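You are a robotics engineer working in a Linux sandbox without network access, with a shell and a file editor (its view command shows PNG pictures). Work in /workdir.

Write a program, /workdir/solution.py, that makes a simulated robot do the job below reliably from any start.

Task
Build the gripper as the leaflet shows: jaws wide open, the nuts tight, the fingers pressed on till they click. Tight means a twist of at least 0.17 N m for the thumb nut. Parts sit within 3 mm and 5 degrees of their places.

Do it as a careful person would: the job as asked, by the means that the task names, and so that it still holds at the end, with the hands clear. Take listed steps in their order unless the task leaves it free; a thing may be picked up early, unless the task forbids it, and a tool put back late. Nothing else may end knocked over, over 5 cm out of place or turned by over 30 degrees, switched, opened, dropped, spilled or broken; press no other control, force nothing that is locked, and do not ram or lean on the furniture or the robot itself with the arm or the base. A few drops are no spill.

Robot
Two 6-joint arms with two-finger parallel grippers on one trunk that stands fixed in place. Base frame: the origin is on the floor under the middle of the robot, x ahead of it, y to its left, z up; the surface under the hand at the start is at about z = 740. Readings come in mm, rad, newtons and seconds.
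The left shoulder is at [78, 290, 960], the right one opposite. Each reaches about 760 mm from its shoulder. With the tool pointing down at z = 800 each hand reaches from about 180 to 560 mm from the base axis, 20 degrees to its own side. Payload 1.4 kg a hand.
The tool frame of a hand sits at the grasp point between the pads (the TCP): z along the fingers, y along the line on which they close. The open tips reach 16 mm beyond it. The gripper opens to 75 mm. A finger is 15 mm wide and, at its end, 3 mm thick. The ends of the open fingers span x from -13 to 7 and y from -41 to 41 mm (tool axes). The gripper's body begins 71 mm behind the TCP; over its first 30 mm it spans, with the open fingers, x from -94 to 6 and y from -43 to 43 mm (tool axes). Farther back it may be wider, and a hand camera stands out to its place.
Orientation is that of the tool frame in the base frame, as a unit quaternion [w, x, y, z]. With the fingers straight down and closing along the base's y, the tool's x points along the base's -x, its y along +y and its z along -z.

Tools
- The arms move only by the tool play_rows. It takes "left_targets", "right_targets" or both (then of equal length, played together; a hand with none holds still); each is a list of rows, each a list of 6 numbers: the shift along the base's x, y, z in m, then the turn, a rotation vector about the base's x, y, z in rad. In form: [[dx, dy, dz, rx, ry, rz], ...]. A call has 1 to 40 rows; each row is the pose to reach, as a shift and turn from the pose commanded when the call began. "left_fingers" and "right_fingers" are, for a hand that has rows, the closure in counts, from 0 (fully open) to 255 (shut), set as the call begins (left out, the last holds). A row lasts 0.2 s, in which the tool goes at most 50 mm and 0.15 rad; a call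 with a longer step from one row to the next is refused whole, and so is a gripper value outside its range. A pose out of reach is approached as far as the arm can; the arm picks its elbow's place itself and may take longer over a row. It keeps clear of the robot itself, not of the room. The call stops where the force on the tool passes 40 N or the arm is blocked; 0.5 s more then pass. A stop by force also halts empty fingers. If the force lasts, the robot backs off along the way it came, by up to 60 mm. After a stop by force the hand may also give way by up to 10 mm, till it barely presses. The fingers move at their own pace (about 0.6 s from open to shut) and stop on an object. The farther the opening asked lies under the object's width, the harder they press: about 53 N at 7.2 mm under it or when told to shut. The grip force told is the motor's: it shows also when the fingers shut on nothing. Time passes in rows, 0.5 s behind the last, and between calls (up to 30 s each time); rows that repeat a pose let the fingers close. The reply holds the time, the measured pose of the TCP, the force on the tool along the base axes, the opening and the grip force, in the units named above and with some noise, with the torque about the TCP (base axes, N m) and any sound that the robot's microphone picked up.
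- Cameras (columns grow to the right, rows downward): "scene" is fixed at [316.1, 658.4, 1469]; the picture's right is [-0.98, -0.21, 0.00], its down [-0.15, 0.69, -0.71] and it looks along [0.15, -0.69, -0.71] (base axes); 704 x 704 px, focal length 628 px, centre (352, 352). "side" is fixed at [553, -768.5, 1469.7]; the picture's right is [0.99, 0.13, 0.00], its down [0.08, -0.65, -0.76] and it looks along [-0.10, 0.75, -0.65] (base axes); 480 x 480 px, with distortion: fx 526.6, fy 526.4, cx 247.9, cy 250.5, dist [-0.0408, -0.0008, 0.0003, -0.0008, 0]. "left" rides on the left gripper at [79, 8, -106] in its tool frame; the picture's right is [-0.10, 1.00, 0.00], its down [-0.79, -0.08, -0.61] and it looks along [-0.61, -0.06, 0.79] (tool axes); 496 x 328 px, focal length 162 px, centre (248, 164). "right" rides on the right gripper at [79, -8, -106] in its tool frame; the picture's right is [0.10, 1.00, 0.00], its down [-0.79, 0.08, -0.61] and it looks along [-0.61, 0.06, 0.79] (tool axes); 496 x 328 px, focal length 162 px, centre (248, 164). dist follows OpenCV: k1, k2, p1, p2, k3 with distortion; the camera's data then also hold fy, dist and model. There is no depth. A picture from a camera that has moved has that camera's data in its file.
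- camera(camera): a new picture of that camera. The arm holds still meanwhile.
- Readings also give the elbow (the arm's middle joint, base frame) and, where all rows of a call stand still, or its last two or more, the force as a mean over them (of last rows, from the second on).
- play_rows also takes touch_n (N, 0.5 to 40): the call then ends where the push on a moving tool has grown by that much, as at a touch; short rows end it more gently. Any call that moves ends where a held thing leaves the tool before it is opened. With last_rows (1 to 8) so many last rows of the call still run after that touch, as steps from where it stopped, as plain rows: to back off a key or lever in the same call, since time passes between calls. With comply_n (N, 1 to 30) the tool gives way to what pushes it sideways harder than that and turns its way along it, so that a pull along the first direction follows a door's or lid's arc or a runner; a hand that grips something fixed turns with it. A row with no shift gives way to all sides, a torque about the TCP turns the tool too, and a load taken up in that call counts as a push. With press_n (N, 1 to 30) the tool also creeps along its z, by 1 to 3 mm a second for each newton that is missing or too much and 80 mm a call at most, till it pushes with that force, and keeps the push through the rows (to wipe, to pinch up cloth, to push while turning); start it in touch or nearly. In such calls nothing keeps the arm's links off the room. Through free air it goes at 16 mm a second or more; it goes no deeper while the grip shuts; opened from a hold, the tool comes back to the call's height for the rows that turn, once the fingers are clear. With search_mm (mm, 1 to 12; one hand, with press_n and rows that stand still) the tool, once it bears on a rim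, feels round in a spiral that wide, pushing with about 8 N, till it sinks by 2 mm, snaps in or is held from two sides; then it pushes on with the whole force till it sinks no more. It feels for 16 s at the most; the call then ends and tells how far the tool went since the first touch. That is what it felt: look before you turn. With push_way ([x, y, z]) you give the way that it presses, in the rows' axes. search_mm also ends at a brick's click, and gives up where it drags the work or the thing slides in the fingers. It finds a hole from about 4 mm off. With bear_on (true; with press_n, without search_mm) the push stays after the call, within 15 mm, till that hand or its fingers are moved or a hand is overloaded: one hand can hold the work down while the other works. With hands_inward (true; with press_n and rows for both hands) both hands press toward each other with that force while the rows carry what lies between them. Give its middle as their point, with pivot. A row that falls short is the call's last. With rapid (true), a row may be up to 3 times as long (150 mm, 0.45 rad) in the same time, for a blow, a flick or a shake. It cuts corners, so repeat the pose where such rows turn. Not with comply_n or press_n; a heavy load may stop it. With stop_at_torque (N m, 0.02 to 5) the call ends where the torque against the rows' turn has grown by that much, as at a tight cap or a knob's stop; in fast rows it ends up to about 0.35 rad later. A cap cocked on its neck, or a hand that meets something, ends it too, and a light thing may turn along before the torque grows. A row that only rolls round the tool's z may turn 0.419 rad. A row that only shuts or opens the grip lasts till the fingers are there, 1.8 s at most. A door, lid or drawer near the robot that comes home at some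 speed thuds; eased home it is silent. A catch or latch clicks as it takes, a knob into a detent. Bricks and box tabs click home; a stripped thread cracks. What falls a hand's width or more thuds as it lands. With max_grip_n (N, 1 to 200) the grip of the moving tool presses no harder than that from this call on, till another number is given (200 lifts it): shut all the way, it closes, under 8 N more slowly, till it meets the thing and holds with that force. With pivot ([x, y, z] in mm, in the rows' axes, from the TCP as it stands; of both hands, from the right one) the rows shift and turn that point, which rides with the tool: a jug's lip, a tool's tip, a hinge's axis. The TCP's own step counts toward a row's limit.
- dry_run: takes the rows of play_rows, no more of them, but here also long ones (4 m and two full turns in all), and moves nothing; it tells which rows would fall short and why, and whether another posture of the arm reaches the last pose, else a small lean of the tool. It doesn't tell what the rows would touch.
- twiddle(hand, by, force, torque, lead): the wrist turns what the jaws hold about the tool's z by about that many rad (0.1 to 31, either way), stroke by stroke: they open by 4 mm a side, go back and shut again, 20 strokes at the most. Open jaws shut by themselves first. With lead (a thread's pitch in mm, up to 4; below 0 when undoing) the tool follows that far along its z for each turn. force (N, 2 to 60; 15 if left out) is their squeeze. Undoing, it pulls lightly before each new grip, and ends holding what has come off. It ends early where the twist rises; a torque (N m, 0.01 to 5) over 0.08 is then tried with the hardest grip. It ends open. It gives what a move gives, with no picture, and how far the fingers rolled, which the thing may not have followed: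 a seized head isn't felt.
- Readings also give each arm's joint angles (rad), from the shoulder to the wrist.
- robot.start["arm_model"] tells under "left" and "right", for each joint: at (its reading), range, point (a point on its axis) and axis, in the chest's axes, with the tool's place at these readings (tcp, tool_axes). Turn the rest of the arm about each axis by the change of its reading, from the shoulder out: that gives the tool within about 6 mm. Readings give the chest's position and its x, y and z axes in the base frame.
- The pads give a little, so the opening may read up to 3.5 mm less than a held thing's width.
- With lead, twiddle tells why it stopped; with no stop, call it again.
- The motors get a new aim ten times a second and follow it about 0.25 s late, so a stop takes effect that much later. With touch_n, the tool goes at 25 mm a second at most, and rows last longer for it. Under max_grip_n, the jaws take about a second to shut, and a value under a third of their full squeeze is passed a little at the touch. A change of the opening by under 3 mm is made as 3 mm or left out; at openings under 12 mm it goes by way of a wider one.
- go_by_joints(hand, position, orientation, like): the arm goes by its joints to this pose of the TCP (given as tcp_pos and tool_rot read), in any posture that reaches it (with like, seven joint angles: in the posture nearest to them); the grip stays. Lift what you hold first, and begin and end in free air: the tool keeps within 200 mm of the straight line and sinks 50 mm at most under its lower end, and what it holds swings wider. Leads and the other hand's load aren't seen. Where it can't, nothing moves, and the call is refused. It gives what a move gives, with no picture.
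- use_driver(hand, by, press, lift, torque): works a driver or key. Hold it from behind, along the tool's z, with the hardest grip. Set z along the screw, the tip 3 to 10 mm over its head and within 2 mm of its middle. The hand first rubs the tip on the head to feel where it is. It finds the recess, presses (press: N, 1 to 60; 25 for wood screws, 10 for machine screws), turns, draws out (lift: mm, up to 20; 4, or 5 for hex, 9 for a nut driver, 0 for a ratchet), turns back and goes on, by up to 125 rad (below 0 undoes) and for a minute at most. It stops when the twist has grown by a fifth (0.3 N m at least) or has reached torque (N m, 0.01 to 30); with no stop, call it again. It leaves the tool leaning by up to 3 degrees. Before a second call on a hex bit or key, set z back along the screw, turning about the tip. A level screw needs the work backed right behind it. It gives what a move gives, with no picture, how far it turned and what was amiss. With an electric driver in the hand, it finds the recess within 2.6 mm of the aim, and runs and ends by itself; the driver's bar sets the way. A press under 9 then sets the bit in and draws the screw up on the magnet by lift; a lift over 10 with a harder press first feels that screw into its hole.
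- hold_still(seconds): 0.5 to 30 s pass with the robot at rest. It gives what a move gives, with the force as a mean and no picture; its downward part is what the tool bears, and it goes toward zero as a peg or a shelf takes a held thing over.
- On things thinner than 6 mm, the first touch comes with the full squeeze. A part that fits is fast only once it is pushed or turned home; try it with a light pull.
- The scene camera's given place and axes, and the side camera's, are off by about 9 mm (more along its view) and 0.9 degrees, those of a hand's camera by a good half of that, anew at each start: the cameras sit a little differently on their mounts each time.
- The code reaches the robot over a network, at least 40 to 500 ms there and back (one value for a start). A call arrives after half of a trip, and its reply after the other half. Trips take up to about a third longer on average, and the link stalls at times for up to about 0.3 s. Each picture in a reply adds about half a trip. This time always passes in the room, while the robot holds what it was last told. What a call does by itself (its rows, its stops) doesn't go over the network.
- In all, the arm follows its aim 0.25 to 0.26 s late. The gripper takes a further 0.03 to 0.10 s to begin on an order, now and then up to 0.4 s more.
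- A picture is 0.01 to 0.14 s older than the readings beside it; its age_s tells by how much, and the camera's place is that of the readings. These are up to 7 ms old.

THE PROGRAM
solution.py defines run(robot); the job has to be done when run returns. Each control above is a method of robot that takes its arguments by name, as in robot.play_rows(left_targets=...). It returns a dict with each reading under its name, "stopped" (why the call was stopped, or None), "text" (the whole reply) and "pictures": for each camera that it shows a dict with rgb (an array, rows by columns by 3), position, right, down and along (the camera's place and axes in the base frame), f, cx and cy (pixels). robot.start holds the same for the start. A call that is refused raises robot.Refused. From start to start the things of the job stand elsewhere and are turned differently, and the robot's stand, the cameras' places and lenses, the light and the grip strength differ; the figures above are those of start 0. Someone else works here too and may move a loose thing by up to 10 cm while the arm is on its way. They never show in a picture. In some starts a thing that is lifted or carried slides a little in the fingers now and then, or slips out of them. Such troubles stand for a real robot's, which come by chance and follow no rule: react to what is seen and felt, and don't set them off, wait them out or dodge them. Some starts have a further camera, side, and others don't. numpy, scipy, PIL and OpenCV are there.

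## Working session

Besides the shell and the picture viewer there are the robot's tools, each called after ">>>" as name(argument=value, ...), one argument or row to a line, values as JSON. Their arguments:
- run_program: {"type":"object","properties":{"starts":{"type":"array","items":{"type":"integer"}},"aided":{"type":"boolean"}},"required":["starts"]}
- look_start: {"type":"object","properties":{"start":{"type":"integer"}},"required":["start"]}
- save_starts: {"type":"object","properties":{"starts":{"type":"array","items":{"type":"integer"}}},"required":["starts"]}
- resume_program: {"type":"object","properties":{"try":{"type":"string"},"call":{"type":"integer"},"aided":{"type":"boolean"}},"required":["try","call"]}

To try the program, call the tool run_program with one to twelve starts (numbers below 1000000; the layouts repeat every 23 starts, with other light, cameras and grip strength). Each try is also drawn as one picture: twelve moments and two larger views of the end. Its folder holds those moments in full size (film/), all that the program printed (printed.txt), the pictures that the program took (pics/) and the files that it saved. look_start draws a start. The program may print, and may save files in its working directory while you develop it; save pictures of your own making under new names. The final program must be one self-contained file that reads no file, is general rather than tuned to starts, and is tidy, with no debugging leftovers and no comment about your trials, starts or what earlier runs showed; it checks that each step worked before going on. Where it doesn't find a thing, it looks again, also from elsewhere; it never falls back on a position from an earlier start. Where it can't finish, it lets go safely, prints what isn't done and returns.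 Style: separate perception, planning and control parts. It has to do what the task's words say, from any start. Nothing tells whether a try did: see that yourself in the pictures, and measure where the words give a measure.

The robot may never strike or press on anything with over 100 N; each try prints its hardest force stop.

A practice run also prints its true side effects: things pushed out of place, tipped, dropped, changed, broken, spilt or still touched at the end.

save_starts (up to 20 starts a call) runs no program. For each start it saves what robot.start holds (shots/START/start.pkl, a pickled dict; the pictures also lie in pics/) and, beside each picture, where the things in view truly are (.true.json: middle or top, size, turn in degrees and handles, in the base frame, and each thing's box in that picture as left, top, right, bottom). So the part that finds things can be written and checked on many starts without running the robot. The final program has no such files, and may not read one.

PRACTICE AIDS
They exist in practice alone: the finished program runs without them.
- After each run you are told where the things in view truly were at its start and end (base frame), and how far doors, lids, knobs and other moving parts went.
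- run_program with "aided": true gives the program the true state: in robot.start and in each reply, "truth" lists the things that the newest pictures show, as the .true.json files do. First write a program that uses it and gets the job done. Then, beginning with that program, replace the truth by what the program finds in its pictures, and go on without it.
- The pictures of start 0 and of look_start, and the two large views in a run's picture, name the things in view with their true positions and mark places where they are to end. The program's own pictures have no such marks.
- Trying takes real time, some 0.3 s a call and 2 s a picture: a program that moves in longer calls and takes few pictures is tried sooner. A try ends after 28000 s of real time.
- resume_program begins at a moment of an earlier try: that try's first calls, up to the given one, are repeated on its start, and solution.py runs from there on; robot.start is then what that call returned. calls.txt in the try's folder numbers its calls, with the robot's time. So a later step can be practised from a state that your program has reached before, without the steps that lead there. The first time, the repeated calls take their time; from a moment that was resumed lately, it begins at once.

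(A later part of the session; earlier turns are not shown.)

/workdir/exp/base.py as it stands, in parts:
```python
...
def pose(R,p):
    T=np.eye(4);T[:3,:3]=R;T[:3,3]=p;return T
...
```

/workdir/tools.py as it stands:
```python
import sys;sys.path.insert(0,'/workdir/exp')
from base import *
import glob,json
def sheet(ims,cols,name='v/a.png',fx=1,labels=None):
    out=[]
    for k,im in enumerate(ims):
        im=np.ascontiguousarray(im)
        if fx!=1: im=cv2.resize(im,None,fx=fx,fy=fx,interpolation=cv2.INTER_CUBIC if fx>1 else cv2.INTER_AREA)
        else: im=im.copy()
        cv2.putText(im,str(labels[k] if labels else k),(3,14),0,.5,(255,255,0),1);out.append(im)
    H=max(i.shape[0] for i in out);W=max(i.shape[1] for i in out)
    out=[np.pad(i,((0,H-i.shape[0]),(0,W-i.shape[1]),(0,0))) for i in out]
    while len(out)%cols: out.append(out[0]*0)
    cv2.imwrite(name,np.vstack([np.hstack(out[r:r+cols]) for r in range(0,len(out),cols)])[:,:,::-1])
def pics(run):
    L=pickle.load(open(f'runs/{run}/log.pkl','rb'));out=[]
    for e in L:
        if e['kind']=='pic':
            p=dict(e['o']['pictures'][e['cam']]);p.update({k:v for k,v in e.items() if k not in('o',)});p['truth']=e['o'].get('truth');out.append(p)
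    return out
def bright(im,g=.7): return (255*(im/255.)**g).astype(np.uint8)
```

View /workdir/v/a.png

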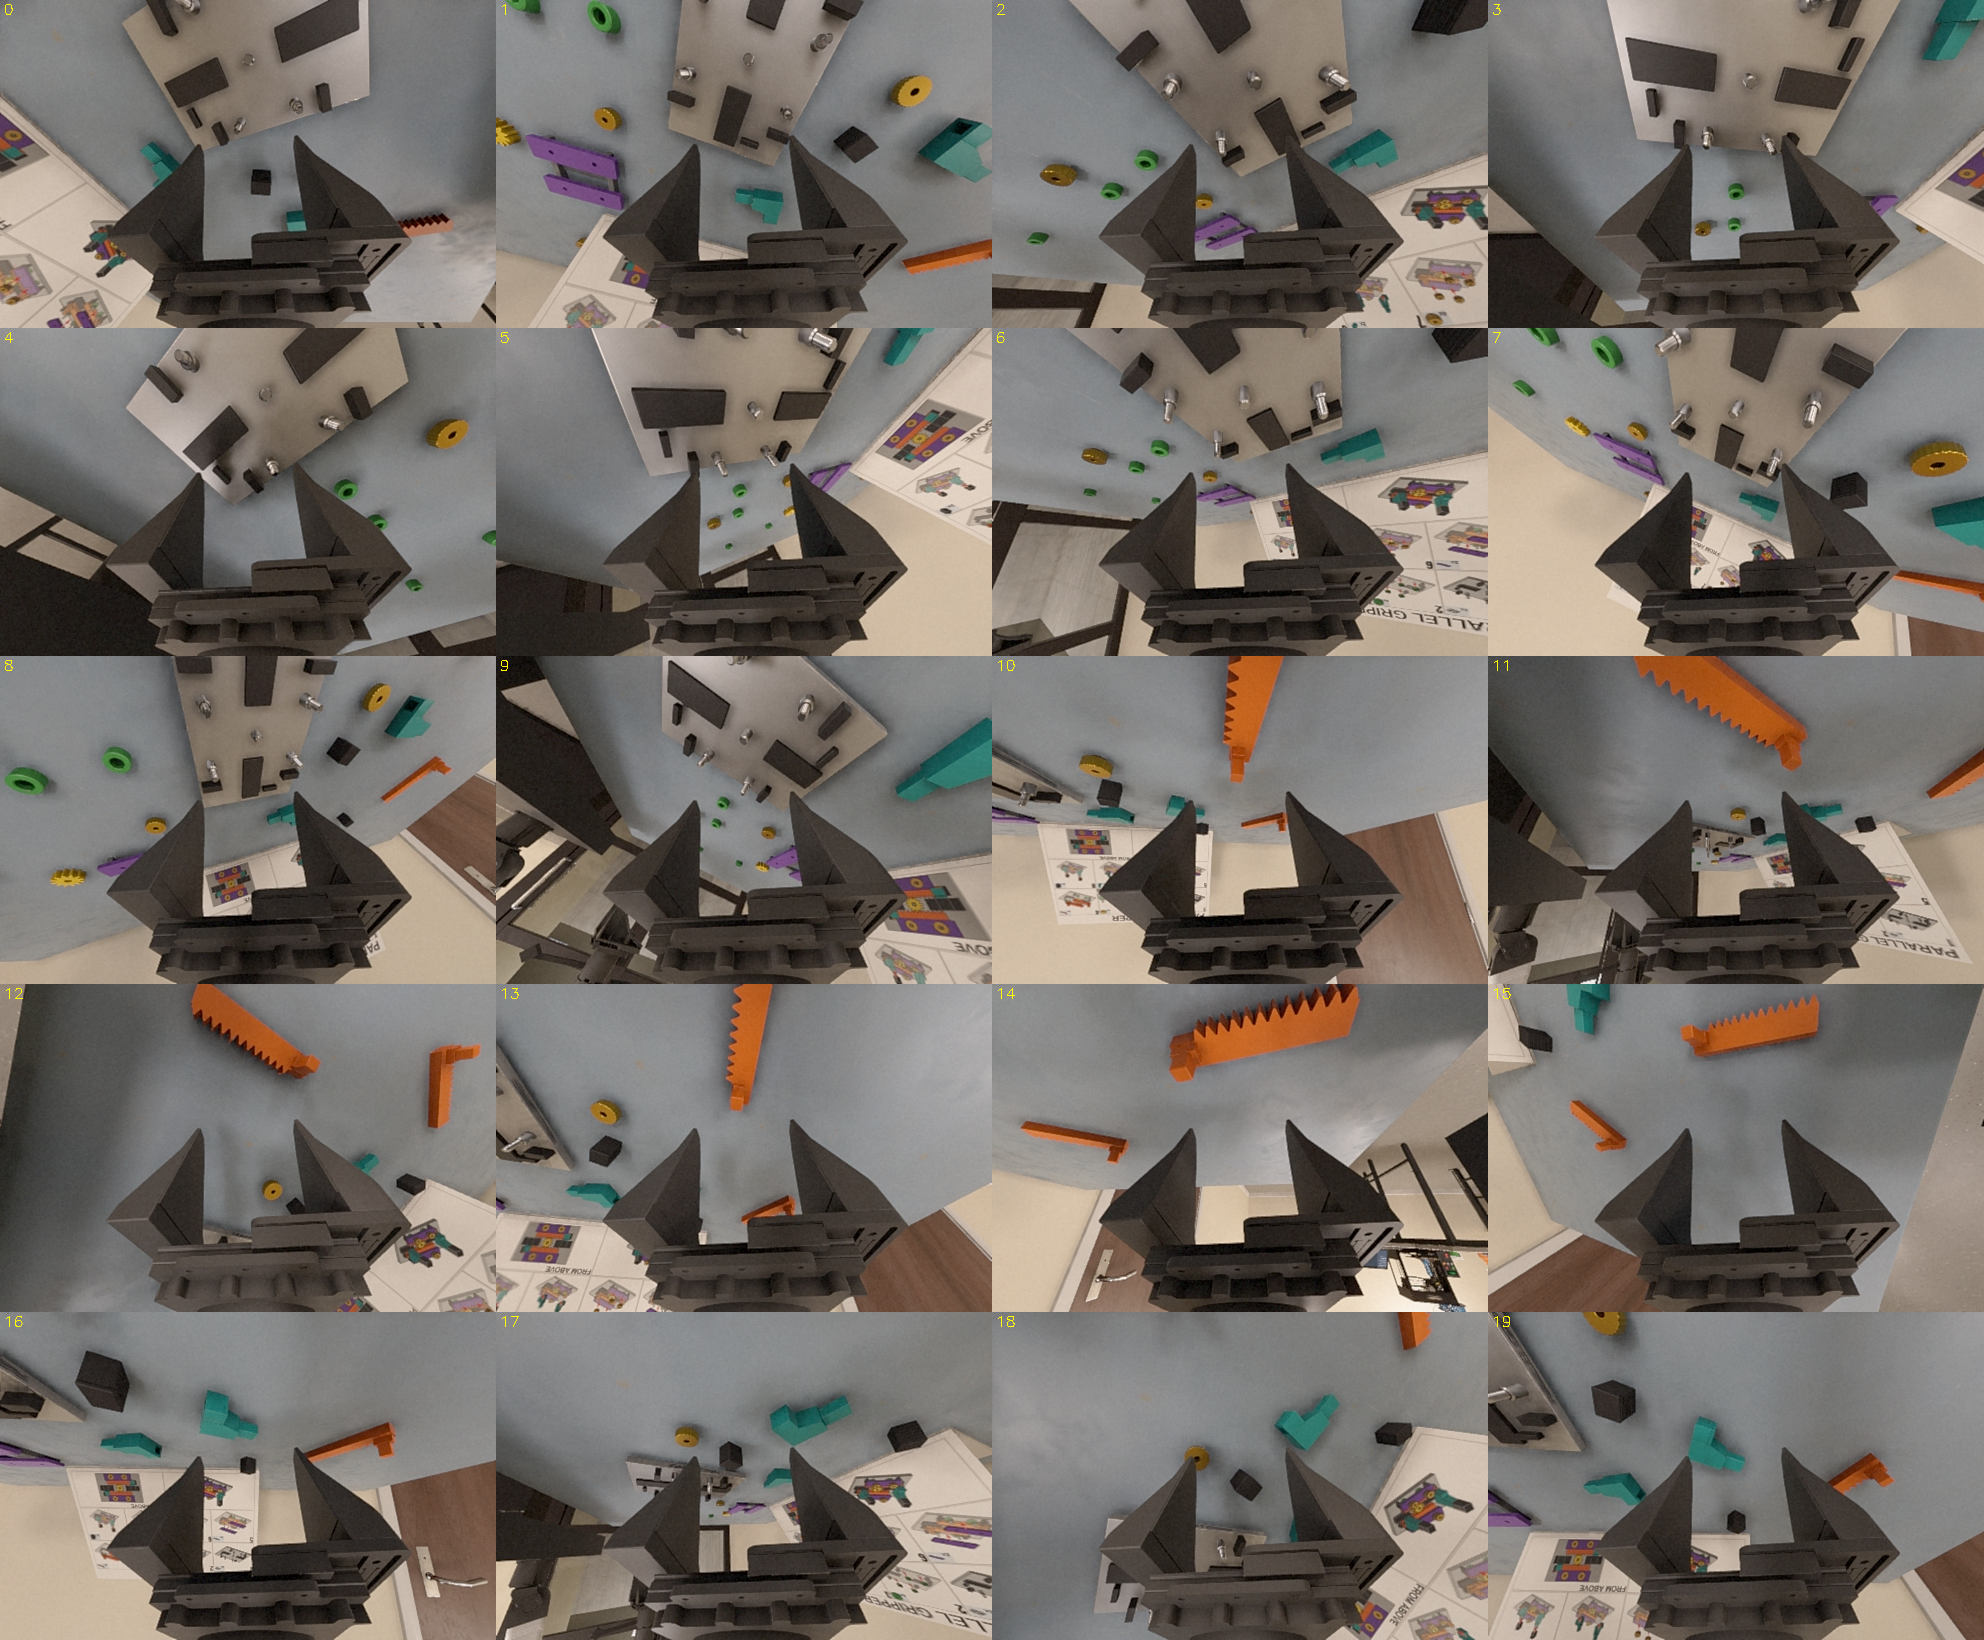

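```bash
cd /workdir; python3 -c "
from tools import *
P=pics('005_start12')
c=lambda k,x,y,w=160,h=110: bright(P[k]['rgb'][y:y+h,x:x+w])
sheet([c(6,130,10),c(6,230,20),c(5,220,0),c(14,150,0),c(11,230,0),c(1,336,70),c(18,250,60),c(7,336,95),c(7,10,0)],3,'v/a.png',fx=4)
"
```

```text
(no output)
```

View /workdir/v/a.png

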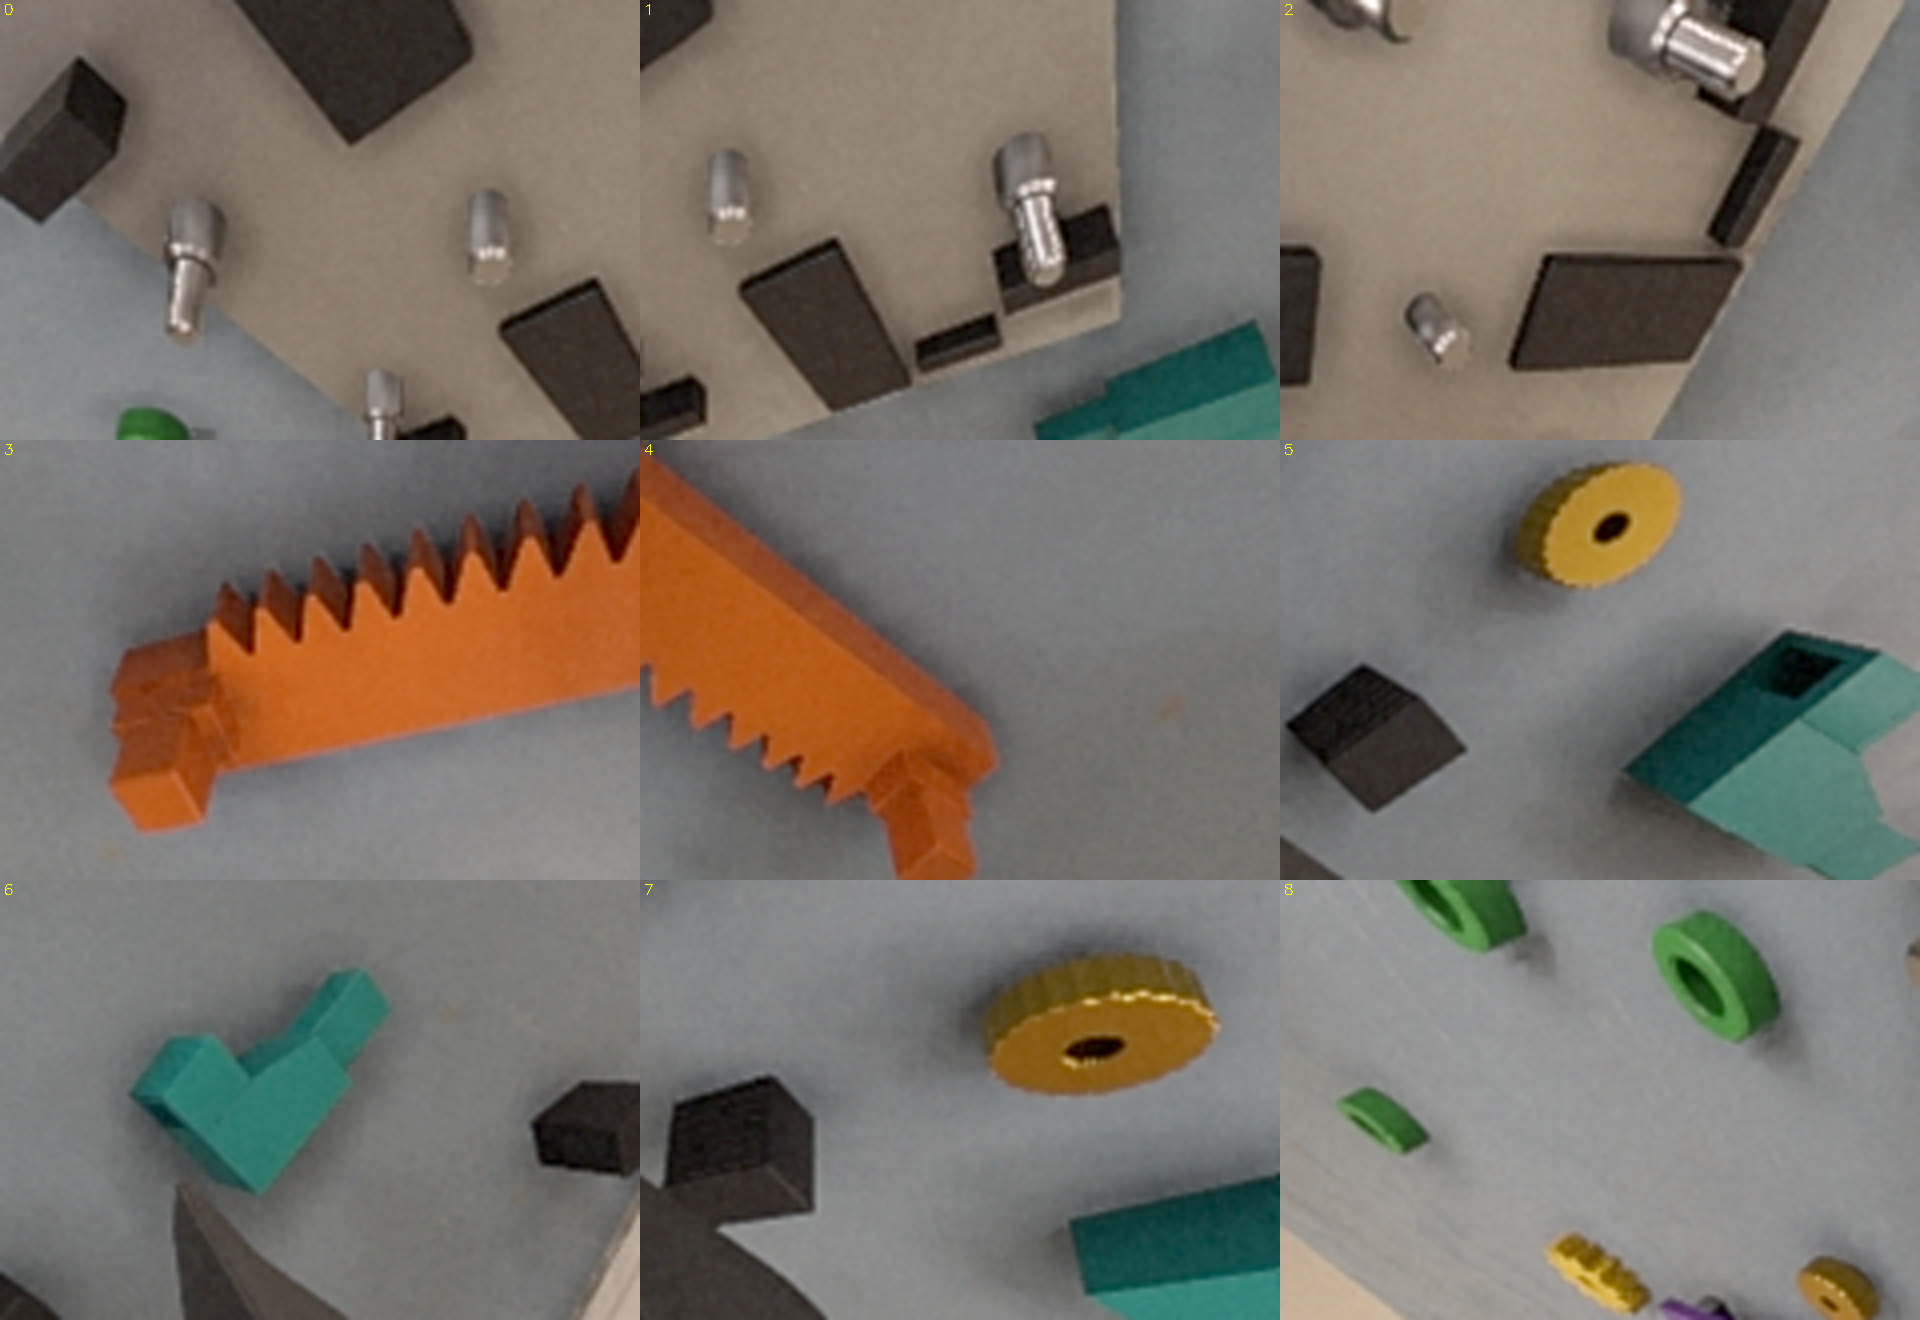

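View /workdir/v/b.png

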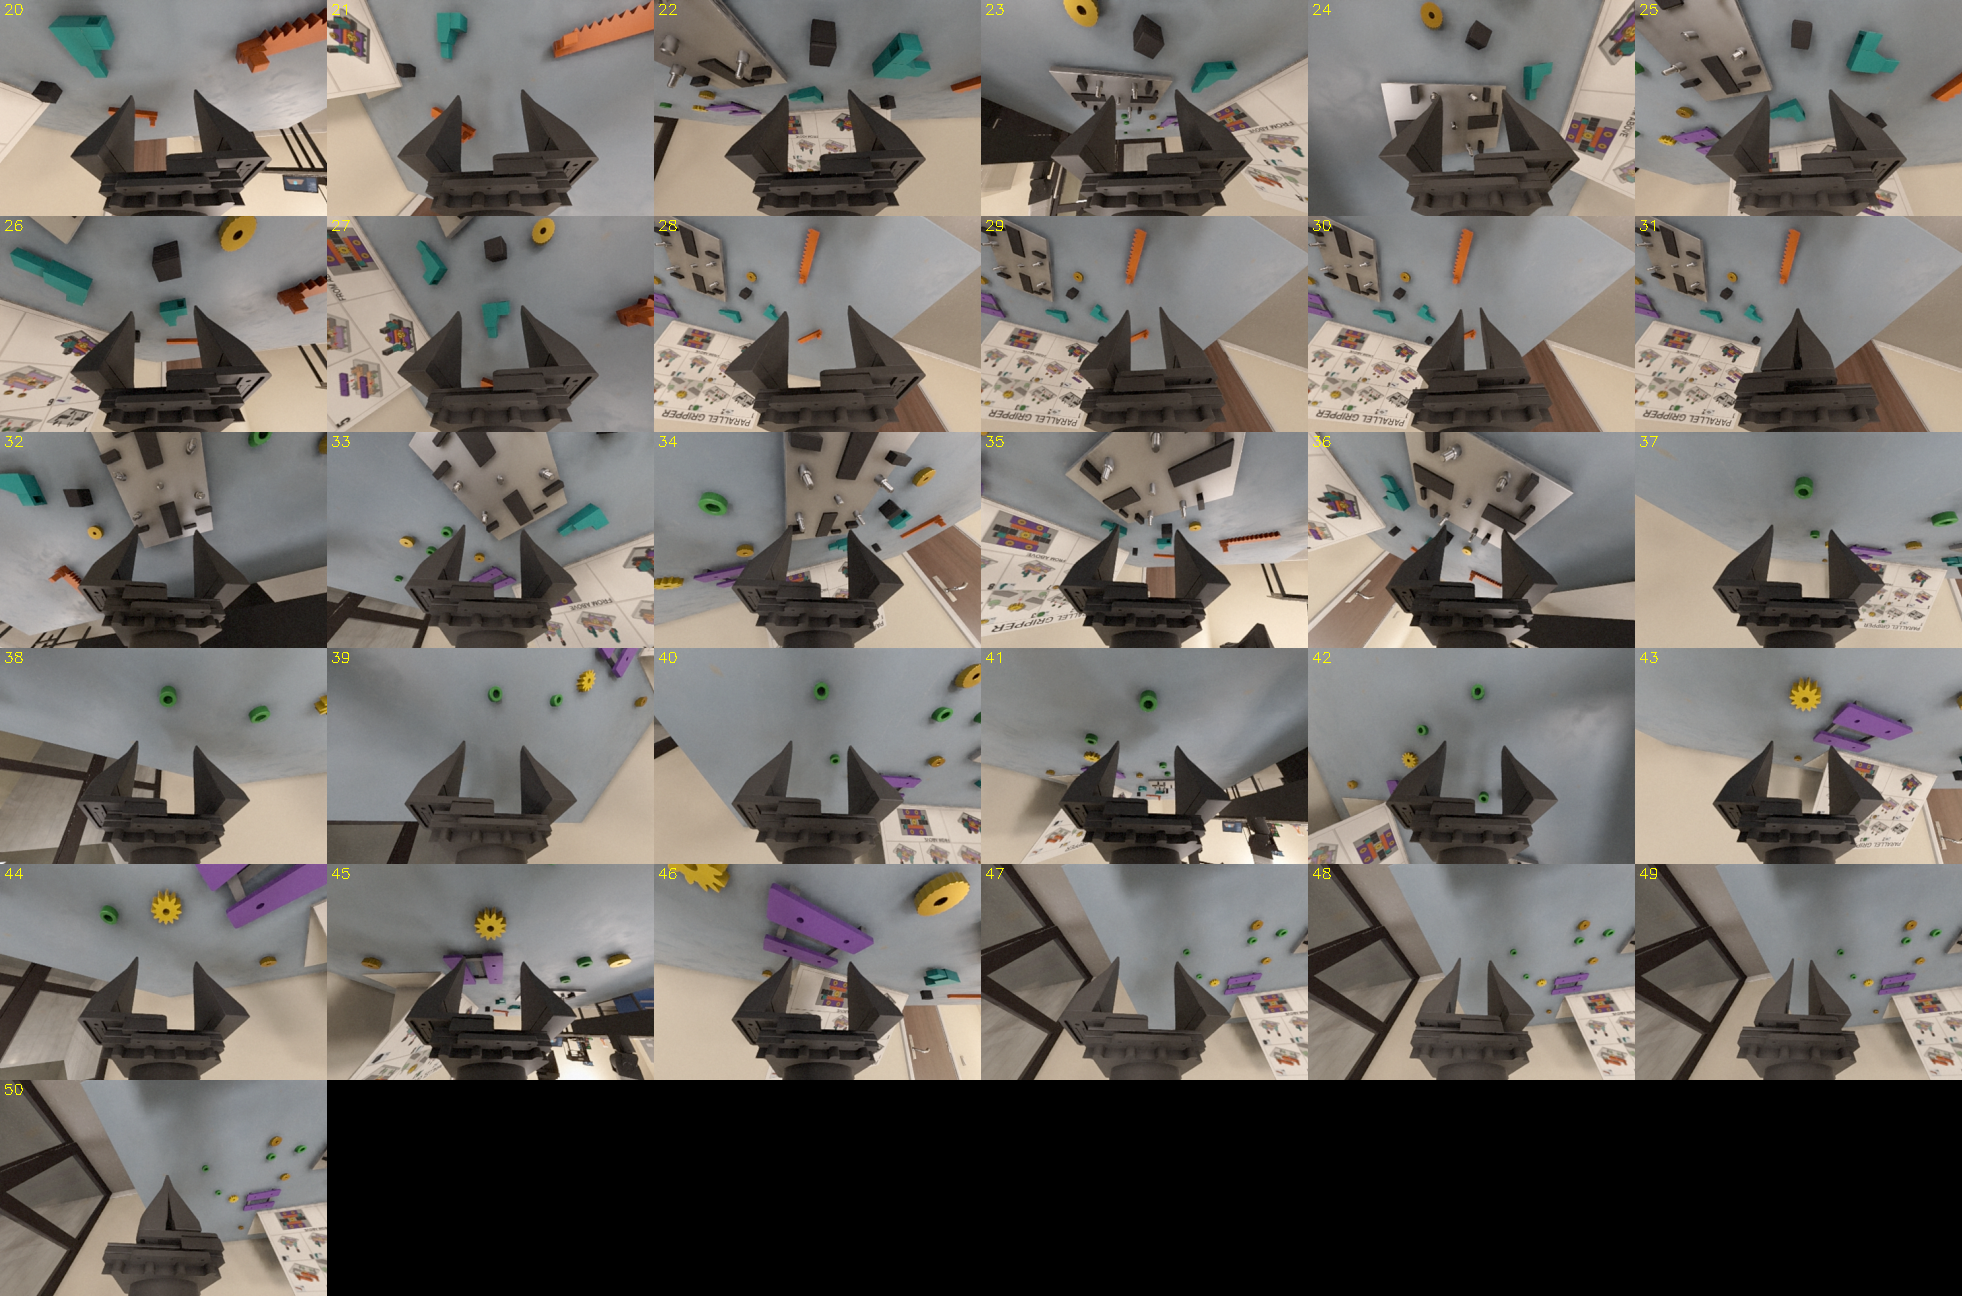

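```bash
cd /workdir
python3 -c "
from tools import *
S={}
for i in range(40):
    s=pickle.load(open(f'shots/{i}/start.pkl','rb'))
    for c,p in s['pictures'].items():
        im=p['rgb'].astype(float);T=json.load(open(f'shots/{i}/pics/000_{c}.true.json'))['things']
        for t in T:
            l,u,r,b=t['box'];n=t['name']
            if l<5 or u<5 or r>im.shape[1]-5 or b>im.shape[0]-5 or r-l<8 or b-u<8: continue
            px=im[u:b,l:r].reshape(-1,3)+3
            ring=np.concatenate([im[u-4,l:r],im[b+3,l:r],im[u:b,l-4],im[u:b,r+3]])+3;bg=np.median(ring,0)
            ch=lambda v: np.stack([np.log(v[...,0]/v[...,1]),np.log(v[...,2]/v[...,1]),np.log(v[...,1])],-1)
            d=ch(px)-ch(bg);m=np.hypot(d[:,0],d[:,1]) if n not in('finger pad',) else -d[:,2]
            k=m>=np.percentile(m,75) if n!='gripper palm' else (m>-1)
            S.setdefault(n,[]).append(np.r_[np.median(ch(px)[k],0),np.median(d[k],0)]);S.setdefault('table',[]).append(np.r_[ch(bg),0,0,0])
for n,v in S.items(): print(n.ljust(15),len(v),*[np.percentile(v,q,axis=0).round(2) for q in (5,50,95)])
"
```

```text
Traceback (most recent call last):
  File "<string>", line 9, in <module>
    l,u,r,b=t['box'];n=t['name']
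            ~^^^^^^^
KeyError: 'box'
```

```bash
cd /workdir; python3 -c "
from tools import *
S={}
for i in range(40):
    s=pickle.load(open(f'shots/{i}/start.pkl','rb'))
    for c,p in s['pictures'].items():
        im=p['rgb'].astype(float);T=json.load(open(f'shots/{i}/pics/000_{c}.true.json'))['things']
        for t in T:
            if 'box' not in t: continue
            l,u,r,b=t['box'];n=t['name']
            if l<5 or u<5 or r>im.shape[1]-5 or b>im.shape[0]-5 or r-l<8 or b-u<8: continue
            px=im[u:b,l:r].reshape(-1,3)+3
            ring=np.concatenate([im[u-4,l:r],im[b+3,l:r],im[u:b,l-4],im[u:b,r+3]])+3;bg=np.median(ring,0)
            ch=lambda v: np.stack([np.log(v[...,0]/v[...,1]),np.log(v[...,2]/v[...,1]),np.log(v[...,1])],-1)
            d=ch(px)-ch(bg);m=np.hypot(d[:,0],d[:,1]) if n not in('finger pad',) else -d[:,2]
            k=m>=np.percentile(m,75) if n!='gripper palm' else (m>-1)
            S.setdefault(n,[]).append(np.r_[np.median(ch(px)[k],0),np.median(d[k],0)]);S.setdefault('table',[]).append(np.r_[ch(bg),0,0,0])
for n,v in S.items(): print(n.ljust(15),len(v),*[np.percentile(v,q,axis=0).round(2) for q in (10,50,90)])
P=pics('005_start12')
sheet([bright(P[k]['rgb'][120:328,90:430],.55) for k in (12,28,30,31)],2,'v/a.png',fx=2.8)
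"
```

```text
gripper palm    154 [ 0.   -0.16  4.32  0.09 -0.15 -0.22] [ 0.05 -0.08  4.54  0.12 -0.1  -0.07] [ 0.1  -0.03  4.74  0.16 -0.05  0.04]
table           2091 [-0.11 -0.03  4.32  0.    0.    0.  ] [-0.06  0.01  4.6   0.    0.    0.  ] [-0.01  0.06  4.8   0.    0.    0.  ]
pinion          140 [ 0.22 -2.42  3.83  0.31 -2.42 -0.81] [ 0.28 -1.97  4.45  0.35 -1.99 -0.18] [ 0.38 -1.57  4.91  0.42 -1.61  0.28]
toothed rack    276 [ 0.81 -1.4   3.37  0.87 -1.42 -1.31] [ 0.9  -1.14  4.06  0.96 -1.15 -0.54] [ 1.05 -0.78  4.34  1.09 -0.78 -0.33]
finger pad      270 [ 0.   -0.13  2.07  0.04 -0.11 -2.6 ] [ 0.06 -0.04  2.54  0.12 -0.05 -2.09] [ 0.14  0.    3.04  0.17  0.02 -1.54]
keeper strip    290 [ 0.47  0.66  3.58  0.46  0.56 -0.74] [ 0.56  0.77  3.83  0.6   0.73 -0.61] [ 0.62  0.84  4.04  0.65  0.81 -0.32]
guide wheel     453 [-1.4  -1.53  3.45 -1.33 -1.51 -1.16] [-1.15 -1.21  3.81 -1.08 -1.22 -0.79] [-0.79 -0.87  4.26 -0.74 -0.89 -0.38]
gripper finger  272 [-1.72 -0.14  3.66 -1.64 -0.12 -0.99] [-1.49 -0.09  4.24 -1.42 -0.1  -0.31] [-1.27 -0.04  4.67 -1.21 -0.07  0.06]
thumb nut       236 [ 0.31 -1.93  3.66  0.38 -1.93 -0.94] [ 0.38 -1.58  4.14  0.45 -1.6  -0.44] [ 0.44 -1.3   4.47  0.5  -1.31 -0.09]
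```

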